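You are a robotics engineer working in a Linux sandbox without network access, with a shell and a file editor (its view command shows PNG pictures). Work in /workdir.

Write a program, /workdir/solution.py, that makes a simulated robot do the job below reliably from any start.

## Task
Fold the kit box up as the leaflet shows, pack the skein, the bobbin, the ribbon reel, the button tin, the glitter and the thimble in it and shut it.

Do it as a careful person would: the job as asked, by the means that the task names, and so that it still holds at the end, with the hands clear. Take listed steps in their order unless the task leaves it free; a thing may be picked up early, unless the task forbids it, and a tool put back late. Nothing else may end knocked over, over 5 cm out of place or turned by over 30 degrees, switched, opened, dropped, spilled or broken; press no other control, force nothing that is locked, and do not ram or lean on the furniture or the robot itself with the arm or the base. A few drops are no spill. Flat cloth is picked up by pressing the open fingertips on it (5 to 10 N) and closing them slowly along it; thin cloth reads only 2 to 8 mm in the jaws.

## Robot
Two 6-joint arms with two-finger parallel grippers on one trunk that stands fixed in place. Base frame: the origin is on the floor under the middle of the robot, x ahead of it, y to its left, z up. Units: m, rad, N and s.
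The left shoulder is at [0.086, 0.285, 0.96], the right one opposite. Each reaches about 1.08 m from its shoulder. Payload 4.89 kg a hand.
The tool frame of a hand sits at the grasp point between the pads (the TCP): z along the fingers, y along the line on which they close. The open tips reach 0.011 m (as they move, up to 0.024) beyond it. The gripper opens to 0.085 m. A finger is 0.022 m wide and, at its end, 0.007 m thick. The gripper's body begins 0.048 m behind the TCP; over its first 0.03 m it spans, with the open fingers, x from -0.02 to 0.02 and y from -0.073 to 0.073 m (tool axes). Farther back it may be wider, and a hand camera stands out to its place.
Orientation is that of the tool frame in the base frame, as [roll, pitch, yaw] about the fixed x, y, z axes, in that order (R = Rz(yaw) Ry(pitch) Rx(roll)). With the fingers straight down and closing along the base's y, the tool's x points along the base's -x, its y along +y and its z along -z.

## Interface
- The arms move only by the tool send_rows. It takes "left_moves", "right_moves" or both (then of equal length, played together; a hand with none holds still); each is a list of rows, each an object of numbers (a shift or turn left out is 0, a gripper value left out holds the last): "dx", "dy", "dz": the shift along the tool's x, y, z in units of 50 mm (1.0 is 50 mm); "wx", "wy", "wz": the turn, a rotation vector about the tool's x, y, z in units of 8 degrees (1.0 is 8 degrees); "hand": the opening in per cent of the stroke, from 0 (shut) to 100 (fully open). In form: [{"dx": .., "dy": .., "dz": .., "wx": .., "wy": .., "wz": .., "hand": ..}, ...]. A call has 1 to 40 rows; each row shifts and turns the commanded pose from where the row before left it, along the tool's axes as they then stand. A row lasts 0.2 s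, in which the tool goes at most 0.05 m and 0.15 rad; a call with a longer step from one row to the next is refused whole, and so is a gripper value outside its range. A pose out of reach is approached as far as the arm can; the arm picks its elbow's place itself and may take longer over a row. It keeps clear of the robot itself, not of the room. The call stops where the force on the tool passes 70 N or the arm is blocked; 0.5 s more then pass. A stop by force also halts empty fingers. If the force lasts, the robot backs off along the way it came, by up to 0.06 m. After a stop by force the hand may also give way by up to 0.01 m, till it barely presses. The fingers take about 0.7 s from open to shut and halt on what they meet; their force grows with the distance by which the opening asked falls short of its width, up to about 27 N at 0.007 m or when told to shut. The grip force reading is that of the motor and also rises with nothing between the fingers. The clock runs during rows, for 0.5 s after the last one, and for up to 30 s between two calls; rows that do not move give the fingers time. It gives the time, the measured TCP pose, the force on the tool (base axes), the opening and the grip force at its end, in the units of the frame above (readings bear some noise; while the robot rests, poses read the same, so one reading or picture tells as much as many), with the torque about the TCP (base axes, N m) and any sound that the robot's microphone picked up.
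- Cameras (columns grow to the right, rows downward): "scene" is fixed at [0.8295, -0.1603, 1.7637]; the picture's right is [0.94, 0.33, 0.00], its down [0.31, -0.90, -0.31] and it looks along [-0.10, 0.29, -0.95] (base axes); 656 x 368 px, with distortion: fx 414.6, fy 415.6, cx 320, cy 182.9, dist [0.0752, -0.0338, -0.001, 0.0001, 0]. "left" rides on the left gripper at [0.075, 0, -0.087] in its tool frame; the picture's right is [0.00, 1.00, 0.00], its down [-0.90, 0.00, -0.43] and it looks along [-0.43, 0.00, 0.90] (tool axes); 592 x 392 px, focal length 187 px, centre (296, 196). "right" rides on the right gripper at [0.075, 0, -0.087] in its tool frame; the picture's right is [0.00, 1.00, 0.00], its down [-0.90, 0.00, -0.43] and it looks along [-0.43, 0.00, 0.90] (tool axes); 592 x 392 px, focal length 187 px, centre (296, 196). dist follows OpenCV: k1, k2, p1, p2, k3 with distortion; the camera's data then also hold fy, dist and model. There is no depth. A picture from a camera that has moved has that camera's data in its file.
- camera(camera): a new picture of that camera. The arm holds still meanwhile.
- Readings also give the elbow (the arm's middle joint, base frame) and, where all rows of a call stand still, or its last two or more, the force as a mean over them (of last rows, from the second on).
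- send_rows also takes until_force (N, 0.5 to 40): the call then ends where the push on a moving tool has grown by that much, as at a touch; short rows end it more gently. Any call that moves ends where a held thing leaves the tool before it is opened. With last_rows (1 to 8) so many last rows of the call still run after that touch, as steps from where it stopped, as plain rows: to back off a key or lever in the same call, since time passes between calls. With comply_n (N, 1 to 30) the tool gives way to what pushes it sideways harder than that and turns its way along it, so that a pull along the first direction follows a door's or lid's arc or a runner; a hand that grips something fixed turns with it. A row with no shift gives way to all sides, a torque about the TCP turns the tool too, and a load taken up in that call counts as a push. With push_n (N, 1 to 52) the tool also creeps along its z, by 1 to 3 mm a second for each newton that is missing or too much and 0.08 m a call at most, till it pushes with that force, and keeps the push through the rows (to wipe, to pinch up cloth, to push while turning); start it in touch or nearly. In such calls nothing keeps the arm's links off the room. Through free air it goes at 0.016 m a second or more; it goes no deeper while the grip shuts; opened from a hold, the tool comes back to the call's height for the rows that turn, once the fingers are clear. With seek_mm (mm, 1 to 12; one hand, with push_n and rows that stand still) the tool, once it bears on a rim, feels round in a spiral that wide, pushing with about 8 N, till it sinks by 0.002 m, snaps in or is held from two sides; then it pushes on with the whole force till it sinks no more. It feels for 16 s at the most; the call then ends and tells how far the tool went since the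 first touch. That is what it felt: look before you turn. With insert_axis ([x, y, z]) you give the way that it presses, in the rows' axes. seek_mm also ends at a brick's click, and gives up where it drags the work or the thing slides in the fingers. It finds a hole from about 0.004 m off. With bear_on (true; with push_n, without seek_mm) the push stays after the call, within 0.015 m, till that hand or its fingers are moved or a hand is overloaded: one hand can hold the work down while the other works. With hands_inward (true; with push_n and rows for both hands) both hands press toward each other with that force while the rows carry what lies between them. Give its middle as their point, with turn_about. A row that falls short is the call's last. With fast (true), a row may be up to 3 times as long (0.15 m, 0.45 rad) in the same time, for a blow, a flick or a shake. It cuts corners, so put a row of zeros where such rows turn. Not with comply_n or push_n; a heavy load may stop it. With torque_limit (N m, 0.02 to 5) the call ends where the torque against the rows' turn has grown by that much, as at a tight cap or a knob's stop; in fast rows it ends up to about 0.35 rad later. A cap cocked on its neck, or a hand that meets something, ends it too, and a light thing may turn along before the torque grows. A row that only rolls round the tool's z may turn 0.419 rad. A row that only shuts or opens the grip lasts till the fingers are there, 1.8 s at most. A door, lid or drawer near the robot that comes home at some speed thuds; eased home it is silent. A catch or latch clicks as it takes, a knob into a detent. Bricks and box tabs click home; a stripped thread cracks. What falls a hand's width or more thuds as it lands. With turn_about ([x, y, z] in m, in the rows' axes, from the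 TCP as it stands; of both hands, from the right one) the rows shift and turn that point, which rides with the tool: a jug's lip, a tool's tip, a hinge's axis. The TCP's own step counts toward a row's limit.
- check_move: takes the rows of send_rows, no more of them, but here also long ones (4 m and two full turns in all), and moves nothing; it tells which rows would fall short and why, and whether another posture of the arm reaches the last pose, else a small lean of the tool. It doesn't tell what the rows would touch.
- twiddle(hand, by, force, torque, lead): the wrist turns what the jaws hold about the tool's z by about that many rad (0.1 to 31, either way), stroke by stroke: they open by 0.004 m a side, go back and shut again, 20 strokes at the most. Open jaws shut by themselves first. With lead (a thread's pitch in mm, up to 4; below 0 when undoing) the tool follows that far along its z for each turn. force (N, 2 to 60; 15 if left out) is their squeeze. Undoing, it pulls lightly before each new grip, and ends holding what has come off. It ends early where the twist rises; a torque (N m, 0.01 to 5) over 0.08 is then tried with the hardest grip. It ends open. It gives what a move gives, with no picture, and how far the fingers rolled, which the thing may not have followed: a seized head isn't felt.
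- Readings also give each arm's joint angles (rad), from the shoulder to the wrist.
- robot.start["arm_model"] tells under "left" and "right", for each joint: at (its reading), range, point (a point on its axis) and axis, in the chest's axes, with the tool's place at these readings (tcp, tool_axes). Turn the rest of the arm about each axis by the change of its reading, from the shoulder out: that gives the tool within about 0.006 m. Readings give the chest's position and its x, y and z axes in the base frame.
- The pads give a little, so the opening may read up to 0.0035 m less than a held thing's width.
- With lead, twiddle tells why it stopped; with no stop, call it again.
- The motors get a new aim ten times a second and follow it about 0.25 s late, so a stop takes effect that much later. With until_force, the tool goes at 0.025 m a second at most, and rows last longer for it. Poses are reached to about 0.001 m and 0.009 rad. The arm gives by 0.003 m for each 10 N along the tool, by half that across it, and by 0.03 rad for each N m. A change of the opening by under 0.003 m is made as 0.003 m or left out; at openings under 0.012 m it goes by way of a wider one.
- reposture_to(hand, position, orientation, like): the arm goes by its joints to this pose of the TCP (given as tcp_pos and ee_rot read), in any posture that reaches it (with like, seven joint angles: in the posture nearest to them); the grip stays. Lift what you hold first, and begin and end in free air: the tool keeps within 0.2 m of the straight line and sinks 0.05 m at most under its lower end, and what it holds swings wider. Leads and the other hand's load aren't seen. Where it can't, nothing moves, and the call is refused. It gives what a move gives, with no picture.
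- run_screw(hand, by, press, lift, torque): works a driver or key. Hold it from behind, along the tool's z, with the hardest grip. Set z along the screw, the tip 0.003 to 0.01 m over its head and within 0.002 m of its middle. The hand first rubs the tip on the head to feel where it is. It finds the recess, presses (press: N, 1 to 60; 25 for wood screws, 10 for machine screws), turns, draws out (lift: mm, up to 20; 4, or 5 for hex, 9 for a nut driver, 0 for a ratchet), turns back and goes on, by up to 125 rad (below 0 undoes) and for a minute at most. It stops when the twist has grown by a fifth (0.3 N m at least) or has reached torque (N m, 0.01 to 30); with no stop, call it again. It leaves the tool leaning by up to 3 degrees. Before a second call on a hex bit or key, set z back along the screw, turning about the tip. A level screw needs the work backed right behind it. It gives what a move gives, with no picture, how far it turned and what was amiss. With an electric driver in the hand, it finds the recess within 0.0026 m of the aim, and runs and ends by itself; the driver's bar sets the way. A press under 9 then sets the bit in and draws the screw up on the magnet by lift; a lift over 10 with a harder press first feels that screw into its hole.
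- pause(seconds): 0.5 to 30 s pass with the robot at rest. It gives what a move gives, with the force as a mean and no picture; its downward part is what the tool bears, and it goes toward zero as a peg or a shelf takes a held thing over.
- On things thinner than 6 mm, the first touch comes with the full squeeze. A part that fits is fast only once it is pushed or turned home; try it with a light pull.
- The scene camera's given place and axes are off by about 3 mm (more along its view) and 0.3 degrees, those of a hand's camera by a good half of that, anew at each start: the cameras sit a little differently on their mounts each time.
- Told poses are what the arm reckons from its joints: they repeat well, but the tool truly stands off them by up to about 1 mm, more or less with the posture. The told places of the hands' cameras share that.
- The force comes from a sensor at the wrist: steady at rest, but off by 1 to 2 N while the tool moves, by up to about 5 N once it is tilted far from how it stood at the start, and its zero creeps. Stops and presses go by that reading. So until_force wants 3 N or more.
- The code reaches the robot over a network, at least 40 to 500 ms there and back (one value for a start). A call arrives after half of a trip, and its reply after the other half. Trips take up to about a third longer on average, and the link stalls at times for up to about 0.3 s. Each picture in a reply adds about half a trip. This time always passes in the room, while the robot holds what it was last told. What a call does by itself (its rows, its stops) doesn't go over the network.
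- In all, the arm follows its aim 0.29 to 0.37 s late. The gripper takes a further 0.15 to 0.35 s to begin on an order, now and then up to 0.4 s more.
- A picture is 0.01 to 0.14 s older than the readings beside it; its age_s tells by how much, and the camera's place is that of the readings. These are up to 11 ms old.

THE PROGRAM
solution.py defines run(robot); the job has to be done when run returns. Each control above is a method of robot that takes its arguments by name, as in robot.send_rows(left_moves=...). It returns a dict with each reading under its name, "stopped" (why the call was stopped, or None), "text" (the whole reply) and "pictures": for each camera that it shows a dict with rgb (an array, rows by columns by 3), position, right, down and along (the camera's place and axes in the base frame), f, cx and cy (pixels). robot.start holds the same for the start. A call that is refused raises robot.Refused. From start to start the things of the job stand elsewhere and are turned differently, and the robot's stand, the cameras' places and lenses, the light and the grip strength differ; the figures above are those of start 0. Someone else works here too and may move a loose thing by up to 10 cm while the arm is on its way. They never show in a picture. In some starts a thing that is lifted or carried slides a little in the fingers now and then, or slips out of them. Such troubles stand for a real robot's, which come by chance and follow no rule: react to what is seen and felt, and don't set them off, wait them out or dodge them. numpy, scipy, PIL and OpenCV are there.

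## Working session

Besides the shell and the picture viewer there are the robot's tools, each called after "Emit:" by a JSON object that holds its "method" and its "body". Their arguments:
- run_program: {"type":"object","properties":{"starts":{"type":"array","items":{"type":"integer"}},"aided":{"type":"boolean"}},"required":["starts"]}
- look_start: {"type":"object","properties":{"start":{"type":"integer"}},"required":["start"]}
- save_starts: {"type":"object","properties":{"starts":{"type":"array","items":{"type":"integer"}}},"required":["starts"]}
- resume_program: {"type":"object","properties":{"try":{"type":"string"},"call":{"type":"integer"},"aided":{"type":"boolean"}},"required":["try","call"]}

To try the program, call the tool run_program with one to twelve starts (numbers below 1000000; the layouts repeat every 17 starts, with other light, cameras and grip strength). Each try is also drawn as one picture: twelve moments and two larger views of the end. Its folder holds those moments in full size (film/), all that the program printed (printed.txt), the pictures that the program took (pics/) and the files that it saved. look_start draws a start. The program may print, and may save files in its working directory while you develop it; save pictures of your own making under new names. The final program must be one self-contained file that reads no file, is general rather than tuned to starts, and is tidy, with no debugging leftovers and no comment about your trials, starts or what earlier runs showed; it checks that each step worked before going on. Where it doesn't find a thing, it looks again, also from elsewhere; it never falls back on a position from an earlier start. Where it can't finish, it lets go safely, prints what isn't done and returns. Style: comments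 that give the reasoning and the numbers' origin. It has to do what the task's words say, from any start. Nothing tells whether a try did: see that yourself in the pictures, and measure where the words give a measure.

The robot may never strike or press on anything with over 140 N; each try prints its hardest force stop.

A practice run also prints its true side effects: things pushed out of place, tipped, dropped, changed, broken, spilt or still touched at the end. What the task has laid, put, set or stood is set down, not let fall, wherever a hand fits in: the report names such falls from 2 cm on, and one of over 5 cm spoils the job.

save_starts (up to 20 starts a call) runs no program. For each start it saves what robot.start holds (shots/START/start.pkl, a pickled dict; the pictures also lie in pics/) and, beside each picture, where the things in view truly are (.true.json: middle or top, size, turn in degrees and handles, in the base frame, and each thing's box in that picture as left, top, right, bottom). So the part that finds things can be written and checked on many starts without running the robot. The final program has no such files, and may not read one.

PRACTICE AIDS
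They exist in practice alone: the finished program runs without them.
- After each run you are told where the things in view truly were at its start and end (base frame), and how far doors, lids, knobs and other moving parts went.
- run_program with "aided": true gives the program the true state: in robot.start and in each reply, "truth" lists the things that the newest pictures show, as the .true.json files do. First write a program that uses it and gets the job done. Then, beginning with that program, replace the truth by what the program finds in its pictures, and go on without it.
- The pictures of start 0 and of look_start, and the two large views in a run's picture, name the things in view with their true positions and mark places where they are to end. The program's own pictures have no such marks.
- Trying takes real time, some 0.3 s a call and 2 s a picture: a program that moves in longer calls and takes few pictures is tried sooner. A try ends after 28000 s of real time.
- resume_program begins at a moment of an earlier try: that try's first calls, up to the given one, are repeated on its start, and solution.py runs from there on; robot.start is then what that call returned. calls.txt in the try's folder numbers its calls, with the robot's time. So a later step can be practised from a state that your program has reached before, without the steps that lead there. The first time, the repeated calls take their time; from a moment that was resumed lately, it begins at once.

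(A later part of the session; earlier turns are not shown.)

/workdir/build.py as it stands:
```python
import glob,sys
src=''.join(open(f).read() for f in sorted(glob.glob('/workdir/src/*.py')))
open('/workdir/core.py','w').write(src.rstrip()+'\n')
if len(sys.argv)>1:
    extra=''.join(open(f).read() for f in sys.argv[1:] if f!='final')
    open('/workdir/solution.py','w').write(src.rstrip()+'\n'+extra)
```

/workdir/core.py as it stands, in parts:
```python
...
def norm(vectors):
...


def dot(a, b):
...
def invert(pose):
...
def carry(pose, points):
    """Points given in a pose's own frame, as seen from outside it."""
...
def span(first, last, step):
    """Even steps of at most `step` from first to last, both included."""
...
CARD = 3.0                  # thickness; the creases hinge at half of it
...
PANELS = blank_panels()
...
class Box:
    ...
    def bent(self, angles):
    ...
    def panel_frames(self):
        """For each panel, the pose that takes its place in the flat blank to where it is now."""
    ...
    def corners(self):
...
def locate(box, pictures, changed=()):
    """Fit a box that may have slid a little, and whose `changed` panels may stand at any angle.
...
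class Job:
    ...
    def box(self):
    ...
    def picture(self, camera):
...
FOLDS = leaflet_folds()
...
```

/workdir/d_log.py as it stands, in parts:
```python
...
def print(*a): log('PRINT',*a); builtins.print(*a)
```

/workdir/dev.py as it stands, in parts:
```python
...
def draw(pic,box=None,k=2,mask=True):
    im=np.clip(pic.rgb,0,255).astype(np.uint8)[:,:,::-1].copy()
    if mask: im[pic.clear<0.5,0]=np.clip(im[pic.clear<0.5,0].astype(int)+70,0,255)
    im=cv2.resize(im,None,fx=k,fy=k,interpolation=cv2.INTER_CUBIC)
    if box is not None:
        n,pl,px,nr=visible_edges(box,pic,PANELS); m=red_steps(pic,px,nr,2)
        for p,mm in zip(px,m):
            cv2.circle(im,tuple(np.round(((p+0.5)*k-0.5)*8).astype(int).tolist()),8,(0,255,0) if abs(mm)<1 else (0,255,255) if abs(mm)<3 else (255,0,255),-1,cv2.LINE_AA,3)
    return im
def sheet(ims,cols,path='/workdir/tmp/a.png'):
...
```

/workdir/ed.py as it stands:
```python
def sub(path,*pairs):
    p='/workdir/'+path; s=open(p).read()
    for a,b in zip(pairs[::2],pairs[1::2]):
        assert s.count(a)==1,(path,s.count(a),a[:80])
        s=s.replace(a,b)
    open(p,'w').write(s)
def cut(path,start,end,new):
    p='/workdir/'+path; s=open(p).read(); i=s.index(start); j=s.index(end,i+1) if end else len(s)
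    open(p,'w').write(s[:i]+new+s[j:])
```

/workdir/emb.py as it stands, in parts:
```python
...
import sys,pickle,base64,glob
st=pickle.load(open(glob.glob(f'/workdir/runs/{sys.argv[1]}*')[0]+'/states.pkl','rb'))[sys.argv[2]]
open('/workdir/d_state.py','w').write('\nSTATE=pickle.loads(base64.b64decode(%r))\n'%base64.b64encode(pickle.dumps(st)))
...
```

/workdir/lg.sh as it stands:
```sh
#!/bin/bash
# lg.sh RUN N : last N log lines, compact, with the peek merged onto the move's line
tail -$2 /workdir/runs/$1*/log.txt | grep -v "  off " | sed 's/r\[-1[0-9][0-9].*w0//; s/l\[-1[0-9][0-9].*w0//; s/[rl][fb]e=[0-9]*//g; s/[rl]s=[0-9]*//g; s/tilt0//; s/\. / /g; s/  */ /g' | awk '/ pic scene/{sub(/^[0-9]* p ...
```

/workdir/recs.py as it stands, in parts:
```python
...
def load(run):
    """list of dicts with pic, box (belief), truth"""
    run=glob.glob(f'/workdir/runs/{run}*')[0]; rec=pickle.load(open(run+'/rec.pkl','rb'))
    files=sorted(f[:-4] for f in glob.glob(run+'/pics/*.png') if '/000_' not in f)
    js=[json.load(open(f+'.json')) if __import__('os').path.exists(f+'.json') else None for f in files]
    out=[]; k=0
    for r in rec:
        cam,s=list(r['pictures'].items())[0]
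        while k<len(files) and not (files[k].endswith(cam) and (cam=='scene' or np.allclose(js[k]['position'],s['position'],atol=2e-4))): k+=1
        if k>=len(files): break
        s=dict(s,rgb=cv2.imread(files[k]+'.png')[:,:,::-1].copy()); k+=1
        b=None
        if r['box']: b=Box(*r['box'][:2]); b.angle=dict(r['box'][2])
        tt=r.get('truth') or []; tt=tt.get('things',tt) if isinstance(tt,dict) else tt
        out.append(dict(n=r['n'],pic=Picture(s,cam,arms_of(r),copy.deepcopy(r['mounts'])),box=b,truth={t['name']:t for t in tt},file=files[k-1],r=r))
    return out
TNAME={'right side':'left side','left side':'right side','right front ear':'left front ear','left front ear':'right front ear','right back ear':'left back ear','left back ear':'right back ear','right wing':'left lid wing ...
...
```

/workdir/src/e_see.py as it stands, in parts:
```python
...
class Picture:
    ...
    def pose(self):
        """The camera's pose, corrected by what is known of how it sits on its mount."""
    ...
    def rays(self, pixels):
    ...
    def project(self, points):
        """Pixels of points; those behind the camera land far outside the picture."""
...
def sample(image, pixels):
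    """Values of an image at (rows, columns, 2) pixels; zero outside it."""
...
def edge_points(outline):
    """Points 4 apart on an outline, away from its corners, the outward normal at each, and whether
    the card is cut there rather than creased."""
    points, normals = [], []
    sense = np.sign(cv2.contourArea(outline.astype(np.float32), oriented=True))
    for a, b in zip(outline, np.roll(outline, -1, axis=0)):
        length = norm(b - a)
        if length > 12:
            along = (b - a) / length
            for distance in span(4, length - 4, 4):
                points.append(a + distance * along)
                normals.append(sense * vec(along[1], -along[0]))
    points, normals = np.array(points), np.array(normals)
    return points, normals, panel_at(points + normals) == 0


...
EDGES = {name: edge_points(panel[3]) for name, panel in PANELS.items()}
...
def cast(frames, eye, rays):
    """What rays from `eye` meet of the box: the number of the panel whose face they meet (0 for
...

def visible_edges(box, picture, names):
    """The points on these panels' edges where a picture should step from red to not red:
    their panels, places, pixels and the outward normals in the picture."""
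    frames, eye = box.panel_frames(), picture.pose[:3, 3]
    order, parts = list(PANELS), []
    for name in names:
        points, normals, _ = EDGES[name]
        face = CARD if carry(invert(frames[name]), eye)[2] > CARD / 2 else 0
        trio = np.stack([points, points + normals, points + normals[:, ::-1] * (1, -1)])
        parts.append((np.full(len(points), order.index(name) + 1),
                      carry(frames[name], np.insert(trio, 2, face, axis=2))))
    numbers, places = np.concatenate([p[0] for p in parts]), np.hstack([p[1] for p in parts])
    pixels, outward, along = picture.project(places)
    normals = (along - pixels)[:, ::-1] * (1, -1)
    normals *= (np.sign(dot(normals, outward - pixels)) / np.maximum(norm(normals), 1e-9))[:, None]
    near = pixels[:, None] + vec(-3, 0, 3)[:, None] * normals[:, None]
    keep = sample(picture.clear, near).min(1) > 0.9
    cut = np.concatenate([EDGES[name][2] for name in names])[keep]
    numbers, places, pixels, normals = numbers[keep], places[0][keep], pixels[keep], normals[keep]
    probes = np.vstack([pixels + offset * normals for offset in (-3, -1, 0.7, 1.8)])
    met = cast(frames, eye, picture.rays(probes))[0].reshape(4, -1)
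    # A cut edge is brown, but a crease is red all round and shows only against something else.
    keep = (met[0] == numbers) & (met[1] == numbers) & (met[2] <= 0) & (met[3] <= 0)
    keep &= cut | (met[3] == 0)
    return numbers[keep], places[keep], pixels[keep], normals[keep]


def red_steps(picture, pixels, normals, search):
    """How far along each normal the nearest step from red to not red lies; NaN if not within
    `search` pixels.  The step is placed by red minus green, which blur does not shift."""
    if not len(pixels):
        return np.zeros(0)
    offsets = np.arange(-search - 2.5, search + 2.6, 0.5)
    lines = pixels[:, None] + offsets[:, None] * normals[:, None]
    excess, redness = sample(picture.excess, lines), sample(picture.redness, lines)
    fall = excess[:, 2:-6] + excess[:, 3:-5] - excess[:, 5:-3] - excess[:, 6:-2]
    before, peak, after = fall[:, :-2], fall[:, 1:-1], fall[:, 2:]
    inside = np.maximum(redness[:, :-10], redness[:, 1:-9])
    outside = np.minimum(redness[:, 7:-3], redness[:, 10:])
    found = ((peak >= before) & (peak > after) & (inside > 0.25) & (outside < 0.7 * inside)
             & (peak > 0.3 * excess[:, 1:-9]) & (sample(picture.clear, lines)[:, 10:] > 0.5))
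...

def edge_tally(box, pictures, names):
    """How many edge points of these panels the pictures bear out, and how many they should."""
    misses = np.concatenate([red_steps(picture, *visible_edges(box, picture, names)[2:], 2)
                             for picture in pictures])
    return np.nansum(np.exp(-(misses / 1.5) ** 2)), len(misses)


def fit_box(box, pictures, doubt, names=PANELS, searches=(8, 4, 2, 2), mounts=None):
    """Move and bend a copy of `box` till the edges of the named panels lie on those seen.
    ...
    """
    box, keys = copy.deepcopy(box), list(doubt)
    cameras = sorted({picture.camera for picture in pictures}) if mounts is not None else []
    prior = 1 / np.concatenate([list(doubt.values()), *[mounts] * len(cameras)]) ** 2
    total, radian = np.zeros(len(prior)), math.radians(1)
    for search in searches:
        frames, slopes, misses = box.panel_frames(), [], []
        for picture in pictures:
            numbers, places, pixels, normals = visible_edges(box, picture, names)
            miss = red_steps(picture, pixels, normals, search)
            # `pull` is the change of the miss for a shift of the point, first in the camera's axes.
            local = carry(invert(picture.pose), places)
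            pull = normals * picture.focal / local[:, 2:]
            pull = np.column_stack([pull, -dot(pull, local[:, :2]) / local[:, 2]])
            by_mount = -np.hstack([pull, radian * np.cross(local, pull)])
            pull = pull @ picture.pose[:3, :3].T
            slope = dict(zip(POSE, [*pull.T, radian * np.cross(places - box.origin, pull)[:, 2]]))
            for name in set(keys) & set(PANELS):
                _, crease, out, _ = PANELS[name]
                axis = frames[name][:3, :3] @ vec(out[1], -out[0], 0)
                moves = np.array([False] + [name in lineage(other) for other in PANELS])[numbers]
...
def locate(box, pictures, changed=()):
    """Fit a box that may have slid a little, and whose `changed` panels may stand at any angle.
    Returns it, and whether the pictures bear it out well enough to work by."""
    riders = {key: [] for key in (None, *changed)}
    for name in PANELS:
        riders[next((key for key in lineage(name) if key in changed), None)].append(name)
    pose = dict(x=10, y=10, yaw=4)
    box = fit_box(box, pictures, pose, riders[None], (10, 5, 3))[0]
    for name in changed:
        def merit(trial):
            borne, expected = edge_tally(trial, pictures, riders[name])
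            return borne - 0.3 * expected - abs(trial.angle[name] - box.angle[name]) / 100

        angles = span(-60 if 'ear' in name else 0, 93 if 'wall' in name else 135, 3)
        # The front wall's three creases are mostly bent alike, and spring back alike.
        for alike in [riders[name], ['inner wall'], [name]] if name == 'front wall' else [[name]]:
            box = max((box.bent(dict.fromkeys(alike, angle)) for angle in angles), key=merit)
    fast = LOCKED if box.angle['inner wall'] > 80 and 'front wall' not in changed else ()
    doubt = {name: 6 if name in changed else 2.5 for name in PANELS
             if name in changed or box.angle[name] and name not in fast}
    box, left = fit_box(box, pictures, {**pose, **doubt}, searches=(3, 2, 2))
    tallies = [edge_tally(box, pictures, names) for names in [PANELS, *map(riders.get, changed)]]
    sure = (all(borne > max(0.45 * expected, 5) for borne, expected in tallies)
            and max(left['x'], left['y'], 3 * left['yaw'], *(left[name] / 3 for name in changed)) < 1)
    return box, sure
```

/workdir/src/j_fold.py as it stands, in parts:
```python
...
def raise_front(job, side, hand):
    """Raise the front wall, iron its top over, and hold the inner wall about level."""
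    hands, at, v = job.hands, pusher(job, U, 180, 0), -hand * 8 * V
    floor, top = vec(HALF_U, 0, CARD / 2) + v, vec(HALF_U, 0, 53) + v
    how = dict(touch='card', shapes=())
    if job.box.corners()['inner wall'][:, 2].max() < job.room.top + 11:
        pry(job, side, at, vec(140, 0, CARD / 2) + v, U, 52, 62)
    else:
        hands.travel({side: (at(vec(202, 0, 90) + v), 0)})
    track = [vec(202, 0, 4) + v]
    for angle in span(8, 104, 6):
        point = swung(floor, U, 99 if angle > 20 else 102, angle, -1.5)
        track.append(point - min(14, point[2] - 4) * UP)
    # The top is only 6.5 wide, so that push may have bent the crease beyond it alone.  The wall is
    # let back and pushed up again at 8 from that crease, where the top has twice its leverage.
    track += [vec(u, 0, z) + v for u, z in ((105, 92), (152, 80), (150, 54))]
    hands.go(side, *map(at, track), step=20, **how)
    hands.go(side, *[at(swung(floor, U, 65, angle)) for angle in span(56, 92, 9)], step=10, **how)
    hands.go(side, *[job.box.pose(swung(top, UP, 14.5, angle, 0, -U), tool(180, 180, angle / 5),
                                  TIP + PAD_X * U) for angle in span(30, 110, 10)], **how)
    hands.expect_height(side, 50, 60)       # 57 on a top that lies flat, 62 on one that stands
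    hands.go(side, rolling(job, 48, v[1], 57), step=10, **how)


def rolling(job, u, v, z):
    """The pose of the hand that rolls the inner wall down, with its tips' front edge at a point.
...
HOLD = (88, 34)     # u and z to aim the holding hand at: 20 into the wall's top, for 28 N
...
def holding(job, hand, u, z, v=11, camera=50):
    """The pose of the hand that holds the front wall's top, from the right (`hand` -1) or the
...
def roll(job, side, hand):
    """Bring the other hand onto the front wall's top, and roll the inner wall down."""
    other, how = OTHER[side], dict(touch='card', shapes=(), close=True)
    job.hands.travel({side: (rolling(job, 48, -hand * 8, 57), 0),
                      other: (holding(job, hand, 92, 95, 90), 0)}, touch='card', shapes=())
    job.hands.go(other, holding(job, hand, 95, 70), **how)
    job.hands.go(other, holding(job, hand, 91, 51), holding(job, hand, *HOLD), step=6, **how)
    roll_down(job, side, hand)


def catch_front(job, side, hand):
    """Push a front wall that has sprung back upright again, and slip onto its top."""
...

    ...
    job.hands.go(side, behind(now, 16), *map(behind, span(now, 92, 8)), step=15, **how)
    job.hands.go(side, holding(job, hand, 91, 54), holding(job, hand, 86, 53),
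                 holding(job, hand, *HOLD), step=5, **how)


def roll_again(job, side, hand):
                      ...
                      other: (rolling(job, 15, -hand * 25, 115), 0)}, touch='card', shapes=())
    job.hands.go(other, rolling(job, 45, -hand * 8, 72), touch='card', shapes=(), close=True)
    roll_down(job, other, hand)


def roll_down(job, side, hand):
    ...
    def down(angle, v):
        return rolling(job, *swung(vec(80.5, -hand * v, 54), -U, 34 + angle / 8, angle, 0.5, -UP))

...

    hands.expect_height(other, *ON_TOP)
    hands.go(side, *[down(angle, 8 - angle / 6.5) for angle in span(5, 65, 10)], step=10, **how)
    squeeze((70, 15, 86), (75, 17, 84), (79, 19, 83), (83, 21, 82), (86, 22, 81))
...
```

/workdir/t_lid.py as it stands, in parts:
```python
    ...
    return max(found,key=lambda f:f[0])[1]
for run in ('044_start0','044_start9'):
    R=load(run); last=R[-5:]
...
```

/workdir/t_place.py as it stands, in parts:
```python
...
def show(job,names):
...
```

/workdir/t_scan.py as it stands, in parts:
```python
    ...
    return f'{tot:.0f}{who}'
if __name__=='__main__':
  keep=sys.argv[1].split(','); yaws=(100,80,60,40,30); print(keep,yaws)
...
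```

Emit:
{"method": "resume_program", "body": {"try": "045_start16", "call": 120, "aided": true}}

```text
start 16: the program ran to its end; ended at 273 s after 43 calls; force stops 0; side effects: none; picture: runs/053_start16/film.png
truly, at the start (base frame, m): kit box middle [0.617, 0.22, 0.741], turned 117.0 degrees; skein middle [0.99, 0.381, 0.756], turned 103.0 degrees; kit box inside top [0.615, 0.219, 0.743], turned 117.0 degrees; bobbin middle [0.831, 0.401, 0.753], turned 69.0 degrees; ribbon reel middle [1.043, 0.114, 0.749], turned 134.0 degrees; button tin middle [0.893, 0.241, 0.75], turned -65.0 degrees; glitter middle [0.905, 0.427, 0.752], turned -152.0 degrees; thimble middle [0.836, 0.118, 0.751], turned -77.0 degrees; leaflet middle [0.645, 0.545, 0.873], turned -1.0 degrees; kit box left back ear middle [0.571, 0.065, 0.741], turned to 0.0 degrees (shut 90.0, open 0.0); kit box left lid wing middle [0.468, 0.023, 0.741], turned to 0.0 degrees (shut 90.0, open 0.0); kit box right side middle [0.563, 0.324, 0.741], turned to 0.0 degrees (shut 90.0, open 0.0); kit box right back ear middle [0.464, 0.272, 0.741], turned to 0.0 degrees (shut 90.0, open 0.0); kit box right front ear middle [0.662, 0.376, 0.741], turned to -0.0 degrees (shut 90.0, open 0.0); kit box left side middle [0.671, 0.116, 0.741], turned to 0.0 degrees (shut 90.0, open 0.0); kit box right lid wing middle [0.37, 0.212, 0.741], turned to 0.0 degrees (shut 90.0, open 0.0)
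truly, at the end (base frame, m): kit box middle [0.623, 0.223, 0.741], turned 117.0 degrees; skein middle [0.99, 0.381, 0.756], turned 103.0 degrees; kit box inside top [0.621, 0.222, 0.743], turned 117.0 degrees; bobbin middle [0.831, 0.401, 0.753], turned 69.0 degrees; ribbon reel middle [1.043, 0.114, 0.749], turned 134.0 degrees; button tin middle [0.893, 0.241, 0.75], turned -65.0 degrees; thimble middle [0.836, 0.118, 0.751], turned -77.0 degrees; kit box wall top middle [0.698, 0.26, 0.793], turned to 90.2 degrees (shut 90.0, open 0.0); kit box left side middle [0.664, 0.141, 0.767], turned to 90.9 degrees (shut 90.0, open 0.0); kit box left back ear middle [0.578, 0.13, 0.767], turned to 92.3 degrees (shut 90.0, open 0.0); kit box inner wall middle [0.694, 0.258, 0.767], turned to 89.0 degrees (shut 90.0, open 0.0); kit box right back ear middle [0.522, 0.242, 0.767], turned to 93.9 degrees (shut 90.0, open 0.0); kit box right side middle [0.582, 0.304, 0.767], turned to 90.4 degrees (shut 90.0, open 0.0); kit box front wall middle [0.701, 0.262, 0.767], turned to 89.4 degrees (shut 90.0, open 0.0); kit box back wall middle [0.523, 0.172, 0.741], turned to 0.0 degrees (shut 90.0, open 0.0); kit box lid middle [0.427, 0.124, 0.741], turned to -0.0 degrees (shut 90.0, open 0.0)
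truly, parts that move: kit box left back ear turns from 90 (shut) to 0 (open) degrees: 0 at the start, 0 to 92.5 on the way, 92.3 at the end; kit box left lid wing turns from 90 (shut) to 0 (open) degrees: 0 at the start, 0 to 0 on the way, 0 at the end; kit box right side turns from 90 (shut) to 0 (open) degrees: 0 at the start, 0 to 90.4 on the way, 90.4 at the end; kit box right back ear turns from 90 (shut) to 0 (open) degrees: 0 at the start, 0 to 94.1 on the way, 93.9 at the end; kit box right front ear turns from 90 (shut) to 0 (open) degrees: -0 at the start, -0 to 92.1 on the way, 90.1 at the end; kit box left side turns from 90 (shut) to 0 (open) degrees: 0 at the start, 0 to 90.9 on the way, 90.9 at the end; kit box right lid wing turns from 90 (shut) to 0 (open) degrees: 0 at the start, 0 to 0 on the way, 0 at the end; kit box left front ear turns from 90 (shut) to 0 (open) degrees: 91.8 at the start, 89.5 to 92 on the way, 89.6 at the end
```

```bash
cd /workdir; ./lg.sh 053 38 | grep -v "pic left\|pic right"
```

```text
128 t225 L[209.7 8.7 5.8] F[ 1 -0 1.] w0 
129 t226 L[210.8 8.9 0.1] F[-1 1 4.] w0 
130 t228 L[203.5 9.8 3.4] F[18 1 0.] w0 
131 t231 L[176.5 8.8 41.4] F[6 0 3.] w0 
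132 t232 L[206.7 8.6 28.6] F[ 0 -0 0.] w0 
133 t238 L[162.3 8.3 54 ] F[ 1 -0 1.] w0 
134 t241 L[95.8 8.4 66.7] F[2 0 2.] w0 
135 t243 L[82.7 8 57.5] F[-1 2 13.] w0 
136 t245 L[39 8.6 52 ] F[0 1 2.] w0 
137 t247 R[-119.4 -35.5 76.2] F[-0 -0 -0.] w0 
138 t251 R[ 97.3 -86.2 97 ] F[-1 -1 0.] w0  || true@[-0.1 -0.8] 0.5 fw=80 wt=64 iw=42
140 t253 R[100.2 -7 71.8] F[-0 0 -1.] w0  || true@[-0.1 -0.8] 0.5 fw=78 wt=64 iw=42
142 t255 R[97.8 -7.5 54.9] F[ 7 3 30.] w0  || true@[-0.1 -0.8] 0.5 fw=75 wt=85 iw=21
144 t257 L[53.1 -1.2 10.4] F[-4 4 3.] w0 r[95.9 -7.9 53.5] F[ 1 0 29.] w0  || true@[-0.1 -0.8] 0.5 tilt2 fw=88 wt=71 iw=86
146 t260 L[70.9 -3.9 13.6] F[-15 2 -1.] w0 R[92.9 -8.3 53.2] F[15 2 26.] w0  || true@[ 1.2 -0.4] -0.5 fw=90 wt=78 iw=102
148 t262 L[71 -3.9 13.6] F[-25 4 0.] w0 R[92.9 -8.3 53.3] F[22 3 24.] w0  || true@[ 1.2 -0.4] -0.5 fw=90 wt=79 iw=102
150 t263 L[71.4 -3.9 13.7] F[-32 3 -1.] w0 R[93.1 -8.6 53.3] F[30 3 24.] w0  || true@[ 2.1 -0.9] -0.5 fw=90 wt=79 iw=101
152 t264 L[72.2 -4.5 14.1] F[-40 1 -2.] w0 R[93.8 -9.3 53.6] F[35 3 23.] w0  || true@[ 2.1 -0.9] -0.5 fw=90 wt=79 iw=101
154 t266 L[72.3 -4.6 10.3] F[-17 1 8.] w0 R[93.8 -9.4 53.5] F[12 -0 27.] w0 ['heard: click, click'] || true@[ 2.1 -0.9] -0.5 fw=90 wt=80 iw=101
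156 t268 l[72 -4.6 9.1] F[-17 0 6.] w0 R[88.8 -5.5 54.7] F[10 2 26.] w0  || true@[ 2.1 -0.9] -0.5 fw=90 wt=88 iw=92
158 t271 L[ 0.7 -3.9 78.4] F[-0 2 -1.] w0 R[89 -5.5 54.4] F[-1 0 28.] w0  || true@[ 2.1 -0.9] -0.5 fw=90 wt=90 iw=89
160 t272 R[ 92.2 -85.1 113.1] F[ 1 1 -0.] w0  || true@[ 2.1 -0.9] -0.5 fw=89 wt=90 iw=89
 locate 2 True ['235/285', '0/0'] est@[622.8 225.4 739.7] 27.0 fw=90 wt=90 iw=33 | true@[-0.9 -2.3] 0.0 fw=89 wt=90 iw=89
```

```bash
cd /workdir; export OMP_NUM_THREADS=1 OPENBLAS_NUM_THREADS=1; cat > e.py <<'E'
from ed import *
sub('src/j_fold.py','rolling(job, 48, v[1], 57)','rolling(job, 58, v[1], 56)','rolling(job, 48, -hand * 8, 57)','rolling(job, 58, -hand * 8, 56)','rolling(job, 45, -hand * 8, 72)','rolling(job, 50, -hand * 8, 72)',
'34 + angle / 8','13 + 0.45 * angle','span(5, 65, 10)','span(25, 65, 10)','holding(job, hand, 95, 70)','holding(job, hand, 97, 70)','holding(job, hand, 91, 51), holding(job, hand, *HOLD), step=6','holding(job, hand, 93, 51), holding(job, hand, *HOLD), step=6',
'holding(job, hand, 91, 54), holding(job, hand, 86, 53),','holding(job, hand, 92, 53), holding(job, hand, 88, 53),')
sub('src/e_see.py','''for angle in angles), key=merit)
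''','''for angle in angles), key=merit)
            if box.angle[name] > 80:
                break
''')
E
python e.py; python build.py
cat > t_x.py <<'E'
from recs import *
R=load('045_start8'); ims=[]
b=R[-1]['box'].bent({'right front ear':93,'right side':88,'left side':93})
b,_=fit_box(b,[e['pic'] for e in R[-8:]],dict(x=5,y=5,yaw=2))
for e in [R[-8],R[-6],R[-4],R[-3],R[-2],R[-1]]:
    p=e['pic']; c=p.project(b.corners()['right front ear'].mean(0)); k=4
    im=draw(p,b,k); x,y=np.clip((c*k).astype(int)-250,0,(592*k-500,392*k-500)); ims.append(im[y:y+500,x:x+500]); print(e['n'],edge_tally(b,[p],['right front ear']))
sheet(ims,3)
E
python t_x.py
```

```text
79 (np.float64(11.15743555855727), 19)
82 (np.float64(4.718628224842136), 15)
85 (np.float64(3.9327113225632973), 13)
87 (np.float64(0.13297912832669528), 13)
89 (np.float64(0.0), 0)
91 (np.float64(0.25510964398314345), 1)
```

View /workdir/tmp/a.png

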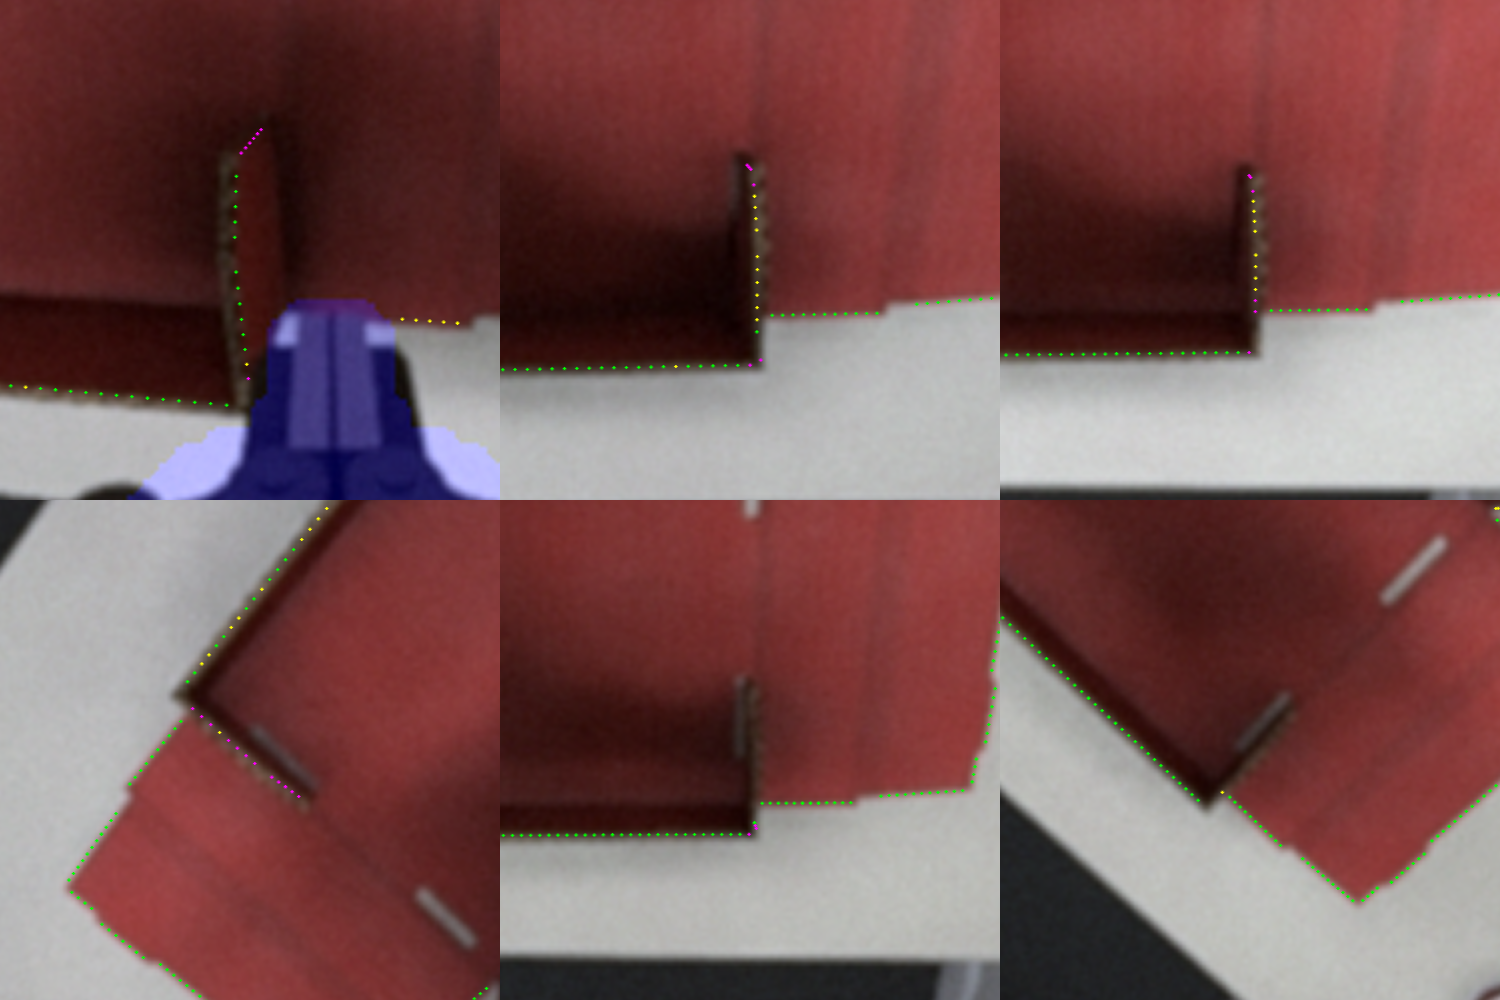

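```bash
cd /workdir; export OMP_NUM_THREADS=1 OPENBLAS_NUM_THREADS=1; cat > t_ear.py <<'E'
from recs import *
import sys
A=list(FOLDS)
def cases():
    for run in ('044_start0','044_start4','044_start9','044_start13','045_start1','045_start7','045_start8','045_start16'):
        R=load(run); st=pickle.load(open(glob.glob(f'/workdir/runs/{run}')[0]+'/states.pkl','rb'))
        for name in A[1:11]:
            n=st[name]['n'] if name in st else {'045_start8':{'right front ear':91}}.get(run,{}).get(name)
            if n is None: continue
            idx=[i for i,e in enumerate(R) if e['n']<=n]; i=idx[-1]
            same=lambda a,b: np.allclose(a['box'].origin,b['box'].origin) and a['box'].angle==b['box'].angle
            j=i
            while same(R[j-1],R[i]): j-=1
            yield run,name,R[j:i+1]
if __name__=='__main__':
    C=list(cases()); 
    for run,name,es in C:
        ch=list(FOLDS[name].least); out=[]
        tt={}
        for e in es: tt.update(e['truth'])
        tr=tt.get('kit box '+TNAME.get(name,name),{}).get('now',np.nan)
        for k in range(2,len(es)+1):
            b,sure=locate(es[0]['box'],[e['pic'] for e in es[:k]],ch)
            t=edge_tally(b,[e['pic'] for e in es[:k]],[name])
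            out.append('%.0f%s(%.0f/%d)'%(b.angle[name]-tr,'!' if sure else '?',*t))
            if sure: break
        print('\n'+run[4:] if name==A[1] else '',''.join(w[0] for w in name.split())+':',' '.join(out),end=' |')
E
time python t_ear.py
```

```text
start0 ls: 1!(54/80) | rfe: -0!(25/34) | lfe: 1!(25/34) | rbe: -1!(22/33) | lbe: -0!(25/33) | fw: 1!(0/0) | rw: -1!(63/103) | lw: -1!(60/80) | f: -1!(101/140) | bw: nan!(23/25) |
start4 ls: 0!(43/80) | rfe: -23?(10/15) 2!(24/43) | lfe: 2!(15/24) | rbe: -0!(25/34) | lbe: -0!(24/33) | fw: -1!(0/1) | rw: -0!(79/104) | lw: 1!(41/78) | f: 1!(79/101) | bw: nan!(3/24) |
start9 ls: 2!(39/82) | rfe: -22?(6/15) 1!(25/44) | lfe: 1!(14/23) | rbe: -1!(23/33) | lbe: 2!(26/32) | fw: -1!(0/0) | rw: -0!(65/103) | lw: 1!(50/79) | f: -1!(105/136) | bw: nan!(37/38) |
start13 ls: 1!(47/79) | rfe: 1!(22/33) | lfe: -0!(24/33) | rbe: -2!(22/33) | lbe: 0!(25/30) | fw: 1!(0/0) | rw: -1!(84/103) | lw: -0!(49/79) | f: -1!(114/128) | bw: nan!(23/25) |
start1 ls: 1!(48/81) | rfe: -22?(7/14) 1!(31/44) | lfe: -0!(12/13) | rbe: -0!(23/26) | lbe: 1!(25/33) | fw: 1!(0/0) | rw: -2!(71/105) | lw: 3?(29/78) 0!(52/78) | f: -1!(104/134) | bw: nan!(25/26) |
start7 ls: 1!(37/79) | rfe: 24?(1/9) 0!(30/47) | lfe: 1!(25/30) | rbe: -1!(22/33) | lbe: 0!(25/33) | fw: 2!(0/0) | rw: -2!(76/104) | lw: 0!(50/78) | f: -1!(92/131) | bw: nan!(28/29) |
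start8 ls: 1?(32/80) -1!(119/158) | rfe: -25?(8/14) -21?(8/27) -22?(9/28) 2?(24/58) 2?(24/70) 2?(25/69) 2?(26/71) |
start16 ls: 2!(39/80) | rfe: -19?(5/14) 1!(28/47) | lfe: 1!(17/22) | rbe: -1!(24/33) | lbe: -1!(21/33) |
real	0m38.772s
user	0m36.019s
sys	0m1.851s
```

```bash
cd /workdir; export OMP_NUM_THREADS=1 OPENBLAS_NUM_THREADS=1; cat > e.py <<'E'
from ed import *
cut('src/e_see.py','def visible_edges(','def edge_tally(','''def visible_edges(box, picture, names):
    """The points on these panels' edges that a picture should show: their panels, places, pixels
    and outward normals in the picture, and which are lines.  Against the table an edge is a step
    from red to not red; against card, a cut edge is a brown line and a crease does not show."""
    frames, eye = box.panel_frames(), picture.pose[:3, 3]
    order, labels, places = list(PANELS), [], []
    for name in names:
        points, normals, cut = EDGES[name]
        face = CARD if carry(invert(frames[name]), eye)[2] > CARD / 2 else 0
        trio = np.stack([points, points + normals, points + normals[:, ::-1] * (1, -1)])
        for part, height in ((trio, face), (trio[:, cut], CARD / 2)):
            places.append(carry(frames[name], np.insert(part, 2, height, axis=2)))
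            labels += [(order.index(name) + 1, height != face)] * part.shape[1]
    (numbers, lines), places = np.array(labels).T, np.hstack(places)
    pixels, outward, along = picture.project(places)
    normals = (along - pixels)[:, ::-1] * (1, -1)
    normals *= (np.copysign(1, dot(normals, outward - pixels)) / np.maximum(norm(normals), 1e-9))[:, None]
    offsets = np.where(lines[:, None], (-4, -0.4, 0.4, 4), (-3, -1, 0.7, 5))
    probes = pixels[:, None] + offsets[..., None] * normals[:, None]
    keep = sample(picture.clear, probes).min(1) > 0.9
    met, depth = (a.reshape(-1, 4).T for a in cast(frames, eye, picture.rays(probes[keep]).reshape(-1, 3)))
    step = (met[:2] == numbers[keep]).all(0) & (met[2] <= 0) & (met[3] == 0)
    line = (met[[0, 3]] > 0).all(0) & (met[1:3] < 0).all(0) & (depth[1] > norm(places[0, keep] - eye) - 8)
    keep[keep] = np.where(lines[keep], line, step)
    return numbers[keep], places[0, keep], pixels[keep], normals[keep], lines[keep]


def edge_misses(picture, pixels, normals, lines, search):
    """How far along each normal the nearest such step or line lies; NaN if not within `search`
    pixels.  A step is placed by red minus green, which blur does not shift."""
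    if not len(pixels):
        return np.zeros(0)
    offsets = np.arange(-search - 4, search + 4.1, 0.5)
    probes = pixels[:, None] + offsets[:, None] * normals[:, None]
    excess, redness, clear = (sample(image, probes)
                              for image in (picture.excess, picture.redness, picture.clear))

    def at(values, offset):
        return values[:, 8 + round(2 * offset):values.shape[1] - 8 + round(2 * offset)]

    def strength(shift):
        fall = sum(at(excess, shift - by) - at(excess, shift + by) for by in (0.5, 1))
        dip = sum(at(redness, shift + by) - at(redness, shift + by / 6) for by in (-3, 3))
        return np.where(lines[:, None], dip, fall)

    before, peak, after = map(strength, (-0.5, 0, 0.5))
    inside = np.maximum(at(redness, -2.5), at(redness, -2))
    outside = np.minimum(at(redness, 1), at(redness, 2.5))
    step = (inside > 0.25) & (outside < 0.7 * inside) & (peak > 0.3 * at(excess, -2))
    line = at(redness, 0) < np.minimum(at(redness, -4), at(redness, 4)) - 0.04
    found = (peak >= before) & (peak > after) & np.where(lines[:, None], line, step) & (at(clear, 2.5) > 0.5)
    misses = offsets[8:-8] + 0.25 * (after - before) / np.maximum(2 * peak - before - after, 1e-6)
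    nearest, rows = np.where(found, np.abs(misses), np.inf).argmin(1), np.arange(len(pixels))
    return np.where(found[rows, nearest], misses[rows, nearest], np.nan)


''')
sub('src/e_see.py','red_steps(picture, *visible','edge_misses(picture, *visible',
'''numbers, places, pixels, normals = visible_edges(box, picture, names)
            miss = red_steps(picture, pixels, normals, search)''','''numbers, places, pixels, normals, lines = visible_edges(box, picture, names)
            miss = edge_misses(picture, pixels, normals, lines, search)''',
'''the card is cut there rather than creased."""''','''the card is cut there rather than creased."""''')
sub('dev.py','n,pl,px,nr=visible_edges(box,pic,PANELS); m=red_steps(pic,px,nr,2)','n,pl,px,nr,ln=visible_edges(box,pic,PANELS); m=edge_misses(pic,px,nr,ln,2)')
E
python e.py; python build.py; time python t_ear.py
```

```text
start0 ls: 2!(52/79) | rfe: 0!(25/35) | lfe: 0!(26/35) | rbe: 0!(20/35) | lbe: 0!(29/35) | fw: 1!(0/0) | rw: -0!(63/100) | lw: 1!(59/77) | f: -1!(89/128) | bw: nan!(23/25) |
start4 ls: 2!(39/79) | rfe: -22?(9/15) 2!(27/49) | lfe: 3!(14/26) | rbe: -0!(23/35) | lbe: -0!(25/35) | fw: -1!(0/1) | rw: -0!(83/102) | lw: 1!(42/77) | f: 1!(79/100) | bw: nan!(17/24) |
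start9 ls: 3?(36/81) | rfe: 2!(19/31) | lfe: 2!(14/25) | rbe: -2!(17/35) | lbe: 1!(29/35) | fw: -1!(0/0) | rw: -0!(66/102) | lw: 2!(50/76) | f: -1!(98/131) | bw: nan!(37/38) |
start13 ls: 2!(46/77) | rfe: 1!(26/35) | lfe: -0!(21/35) | rbe: -2!(20/35) | lbe: 0!(28/32) | fw: 1!(0/0) | rw: -1!(83/101) | lw: 1!(48/75) | f: -0!(108/123) | bw: nan!(23/25) |
start1 ls: 4?(30/80) | rfe: -26?(5/15) 2!(37/49) | lfe: 0!(12/14) | rbe: -0!(24/36) | lbe: 1!(25/34) | fw: 0!(0/0) | rw: -2!(67/97) | lw: 4?(25/75) 1!(51/74) | f: -0!(91/124) | bw: nan!(25/26) |
start7 ls: 3?(34/75) | rfe: 2!(17/35) | lfe: 2!(28/33) | rbe: -1!(21/35) | lbe: 0!(26/35) | fw: -6?(1/2) | rw: -2!(73/99) | lw: 1!(50/75) | f: -0!(86/124) | bw: nan!(28/29) |
start8 ls: 3?(29/80) 0!(129/162) | rfe: -25?(8/14) 2!(29/52) |
start16 ls: 3!(37/79) | rfe: -25?(4/21) 2!(35/54) | lfe: 2!(18/25) | rbe: -1!(21/35) | lbe: -1!(26/35) |
real	0m40.404s
user	0m39.529s
sys	0m1.188s
```

```bash
cd /workdir; export OMP_NUM_THREADS=1 OPENBLAS_NUM_THREADS=1; cat > e.py <<'E'
from ed import *
sub('src/e_see.py','''    normals *= (np.copysign(1, dot(normals, outward - pixels)) / np.maximum(norm(normals), 1e-9))[:, None]
''','''    # A normal is a pixel long; close by it is 1.1 mm long, as the model is no better than that.
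    length = np.maximum(1, 1.1 * picture.focal[0] / carry(invert(picture.pose), places[0])[:, 2].clip(40))
    normals *= (np.copysign(length, dot(normals, outward - pixels)) / np.maximum(norm(normals), 1e-9))[:, None]
''','pull = normals * picture.focal / local[:, 2:]','pull = normals / dot(normals, normals)[:, None] * picture.focal / local[:, 2:]')
E
python e.py; python build.py; time python t_ear.py
```

```text
start0 ls: 2!(55/79) | rfe: 0!(27/35) | lfe: 0!(28/35) | rbe: -0!(22/35) | lbe: 0!(30/35) | fw: 1!(0/0) | rw: -1!(69/100) | lw: 1!(56/77) | f: -1!(95/129) | bw: nan!(23/25) |
start4 ls: 2!(40/79) | rfe: -24?(9/15) 2!(28/49) | lfe: 3!(15/26) | rbe: -0!(24/35) | lbe: -0!(25/35) | fw: -1!(0/0) | rw: -0!(84/102) | lw: 2!(42/77) | f: 1!(89/106) | bw: nan!(11/24) |
start9 ls: 3!(38/81) | rfe: 2!(19/31) | lfe: 2!(15/25) | rbe: -1!(22/34) | lbe: 2!(30/35) | fw: -0!(0/0) | rw: -1!(69/101) | lw: 2!(50/76) | f: -1!(103/131) | bw: nan!(37/38) |
start13 ls: 2!(48/77) | rfe: 1!(27/35) | lfe: -0!(24/35) | rbe: -2!(21/35) | lbe: 0!(30/32) | fw: 1!(0/0) | rw: -1!(85/100) | lw: 1!(48/75) | f: -0!(109/123) | bw: nan!(23/25) |
start1 ls: 3!(37/81) | rfe: -14?(12/29) 1!(38/50) | lfe: 1!(13/14) | rbe: -0!(24/35) | lbe: 1!(27/35) | fw: 1!(0/0) | rw: -2!(74/98) | lw: 3!(37/76) | f: -0!(95/123) | bw: nan!(25/26) |
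start7 ls: 2!(39/76) | rfe: 2!(18/35) | lfe: 2!(28/32) | rbe: -1!(22/35) | lbe: 1!(26/35) | fw: -6?(1/2) | rw: -2!(78/98) | lw: 1!(47/75) | f: -0!(89/123) | bw: nan!(31/34) |
start8 ls: 3?(29/80) 0!(130/162) | rfe: -25?(7/14) 2!(31/52) |
start16 ls: 2!(49/79) | rfe: -25?(4/21) 2!(37/54) | lfe: 2!(19/25) | rbe: -1!(23/35) | lbe: -0!(26/35) |
real	0m39.944s
user	0m38.990s
sys	0m1.305s
```

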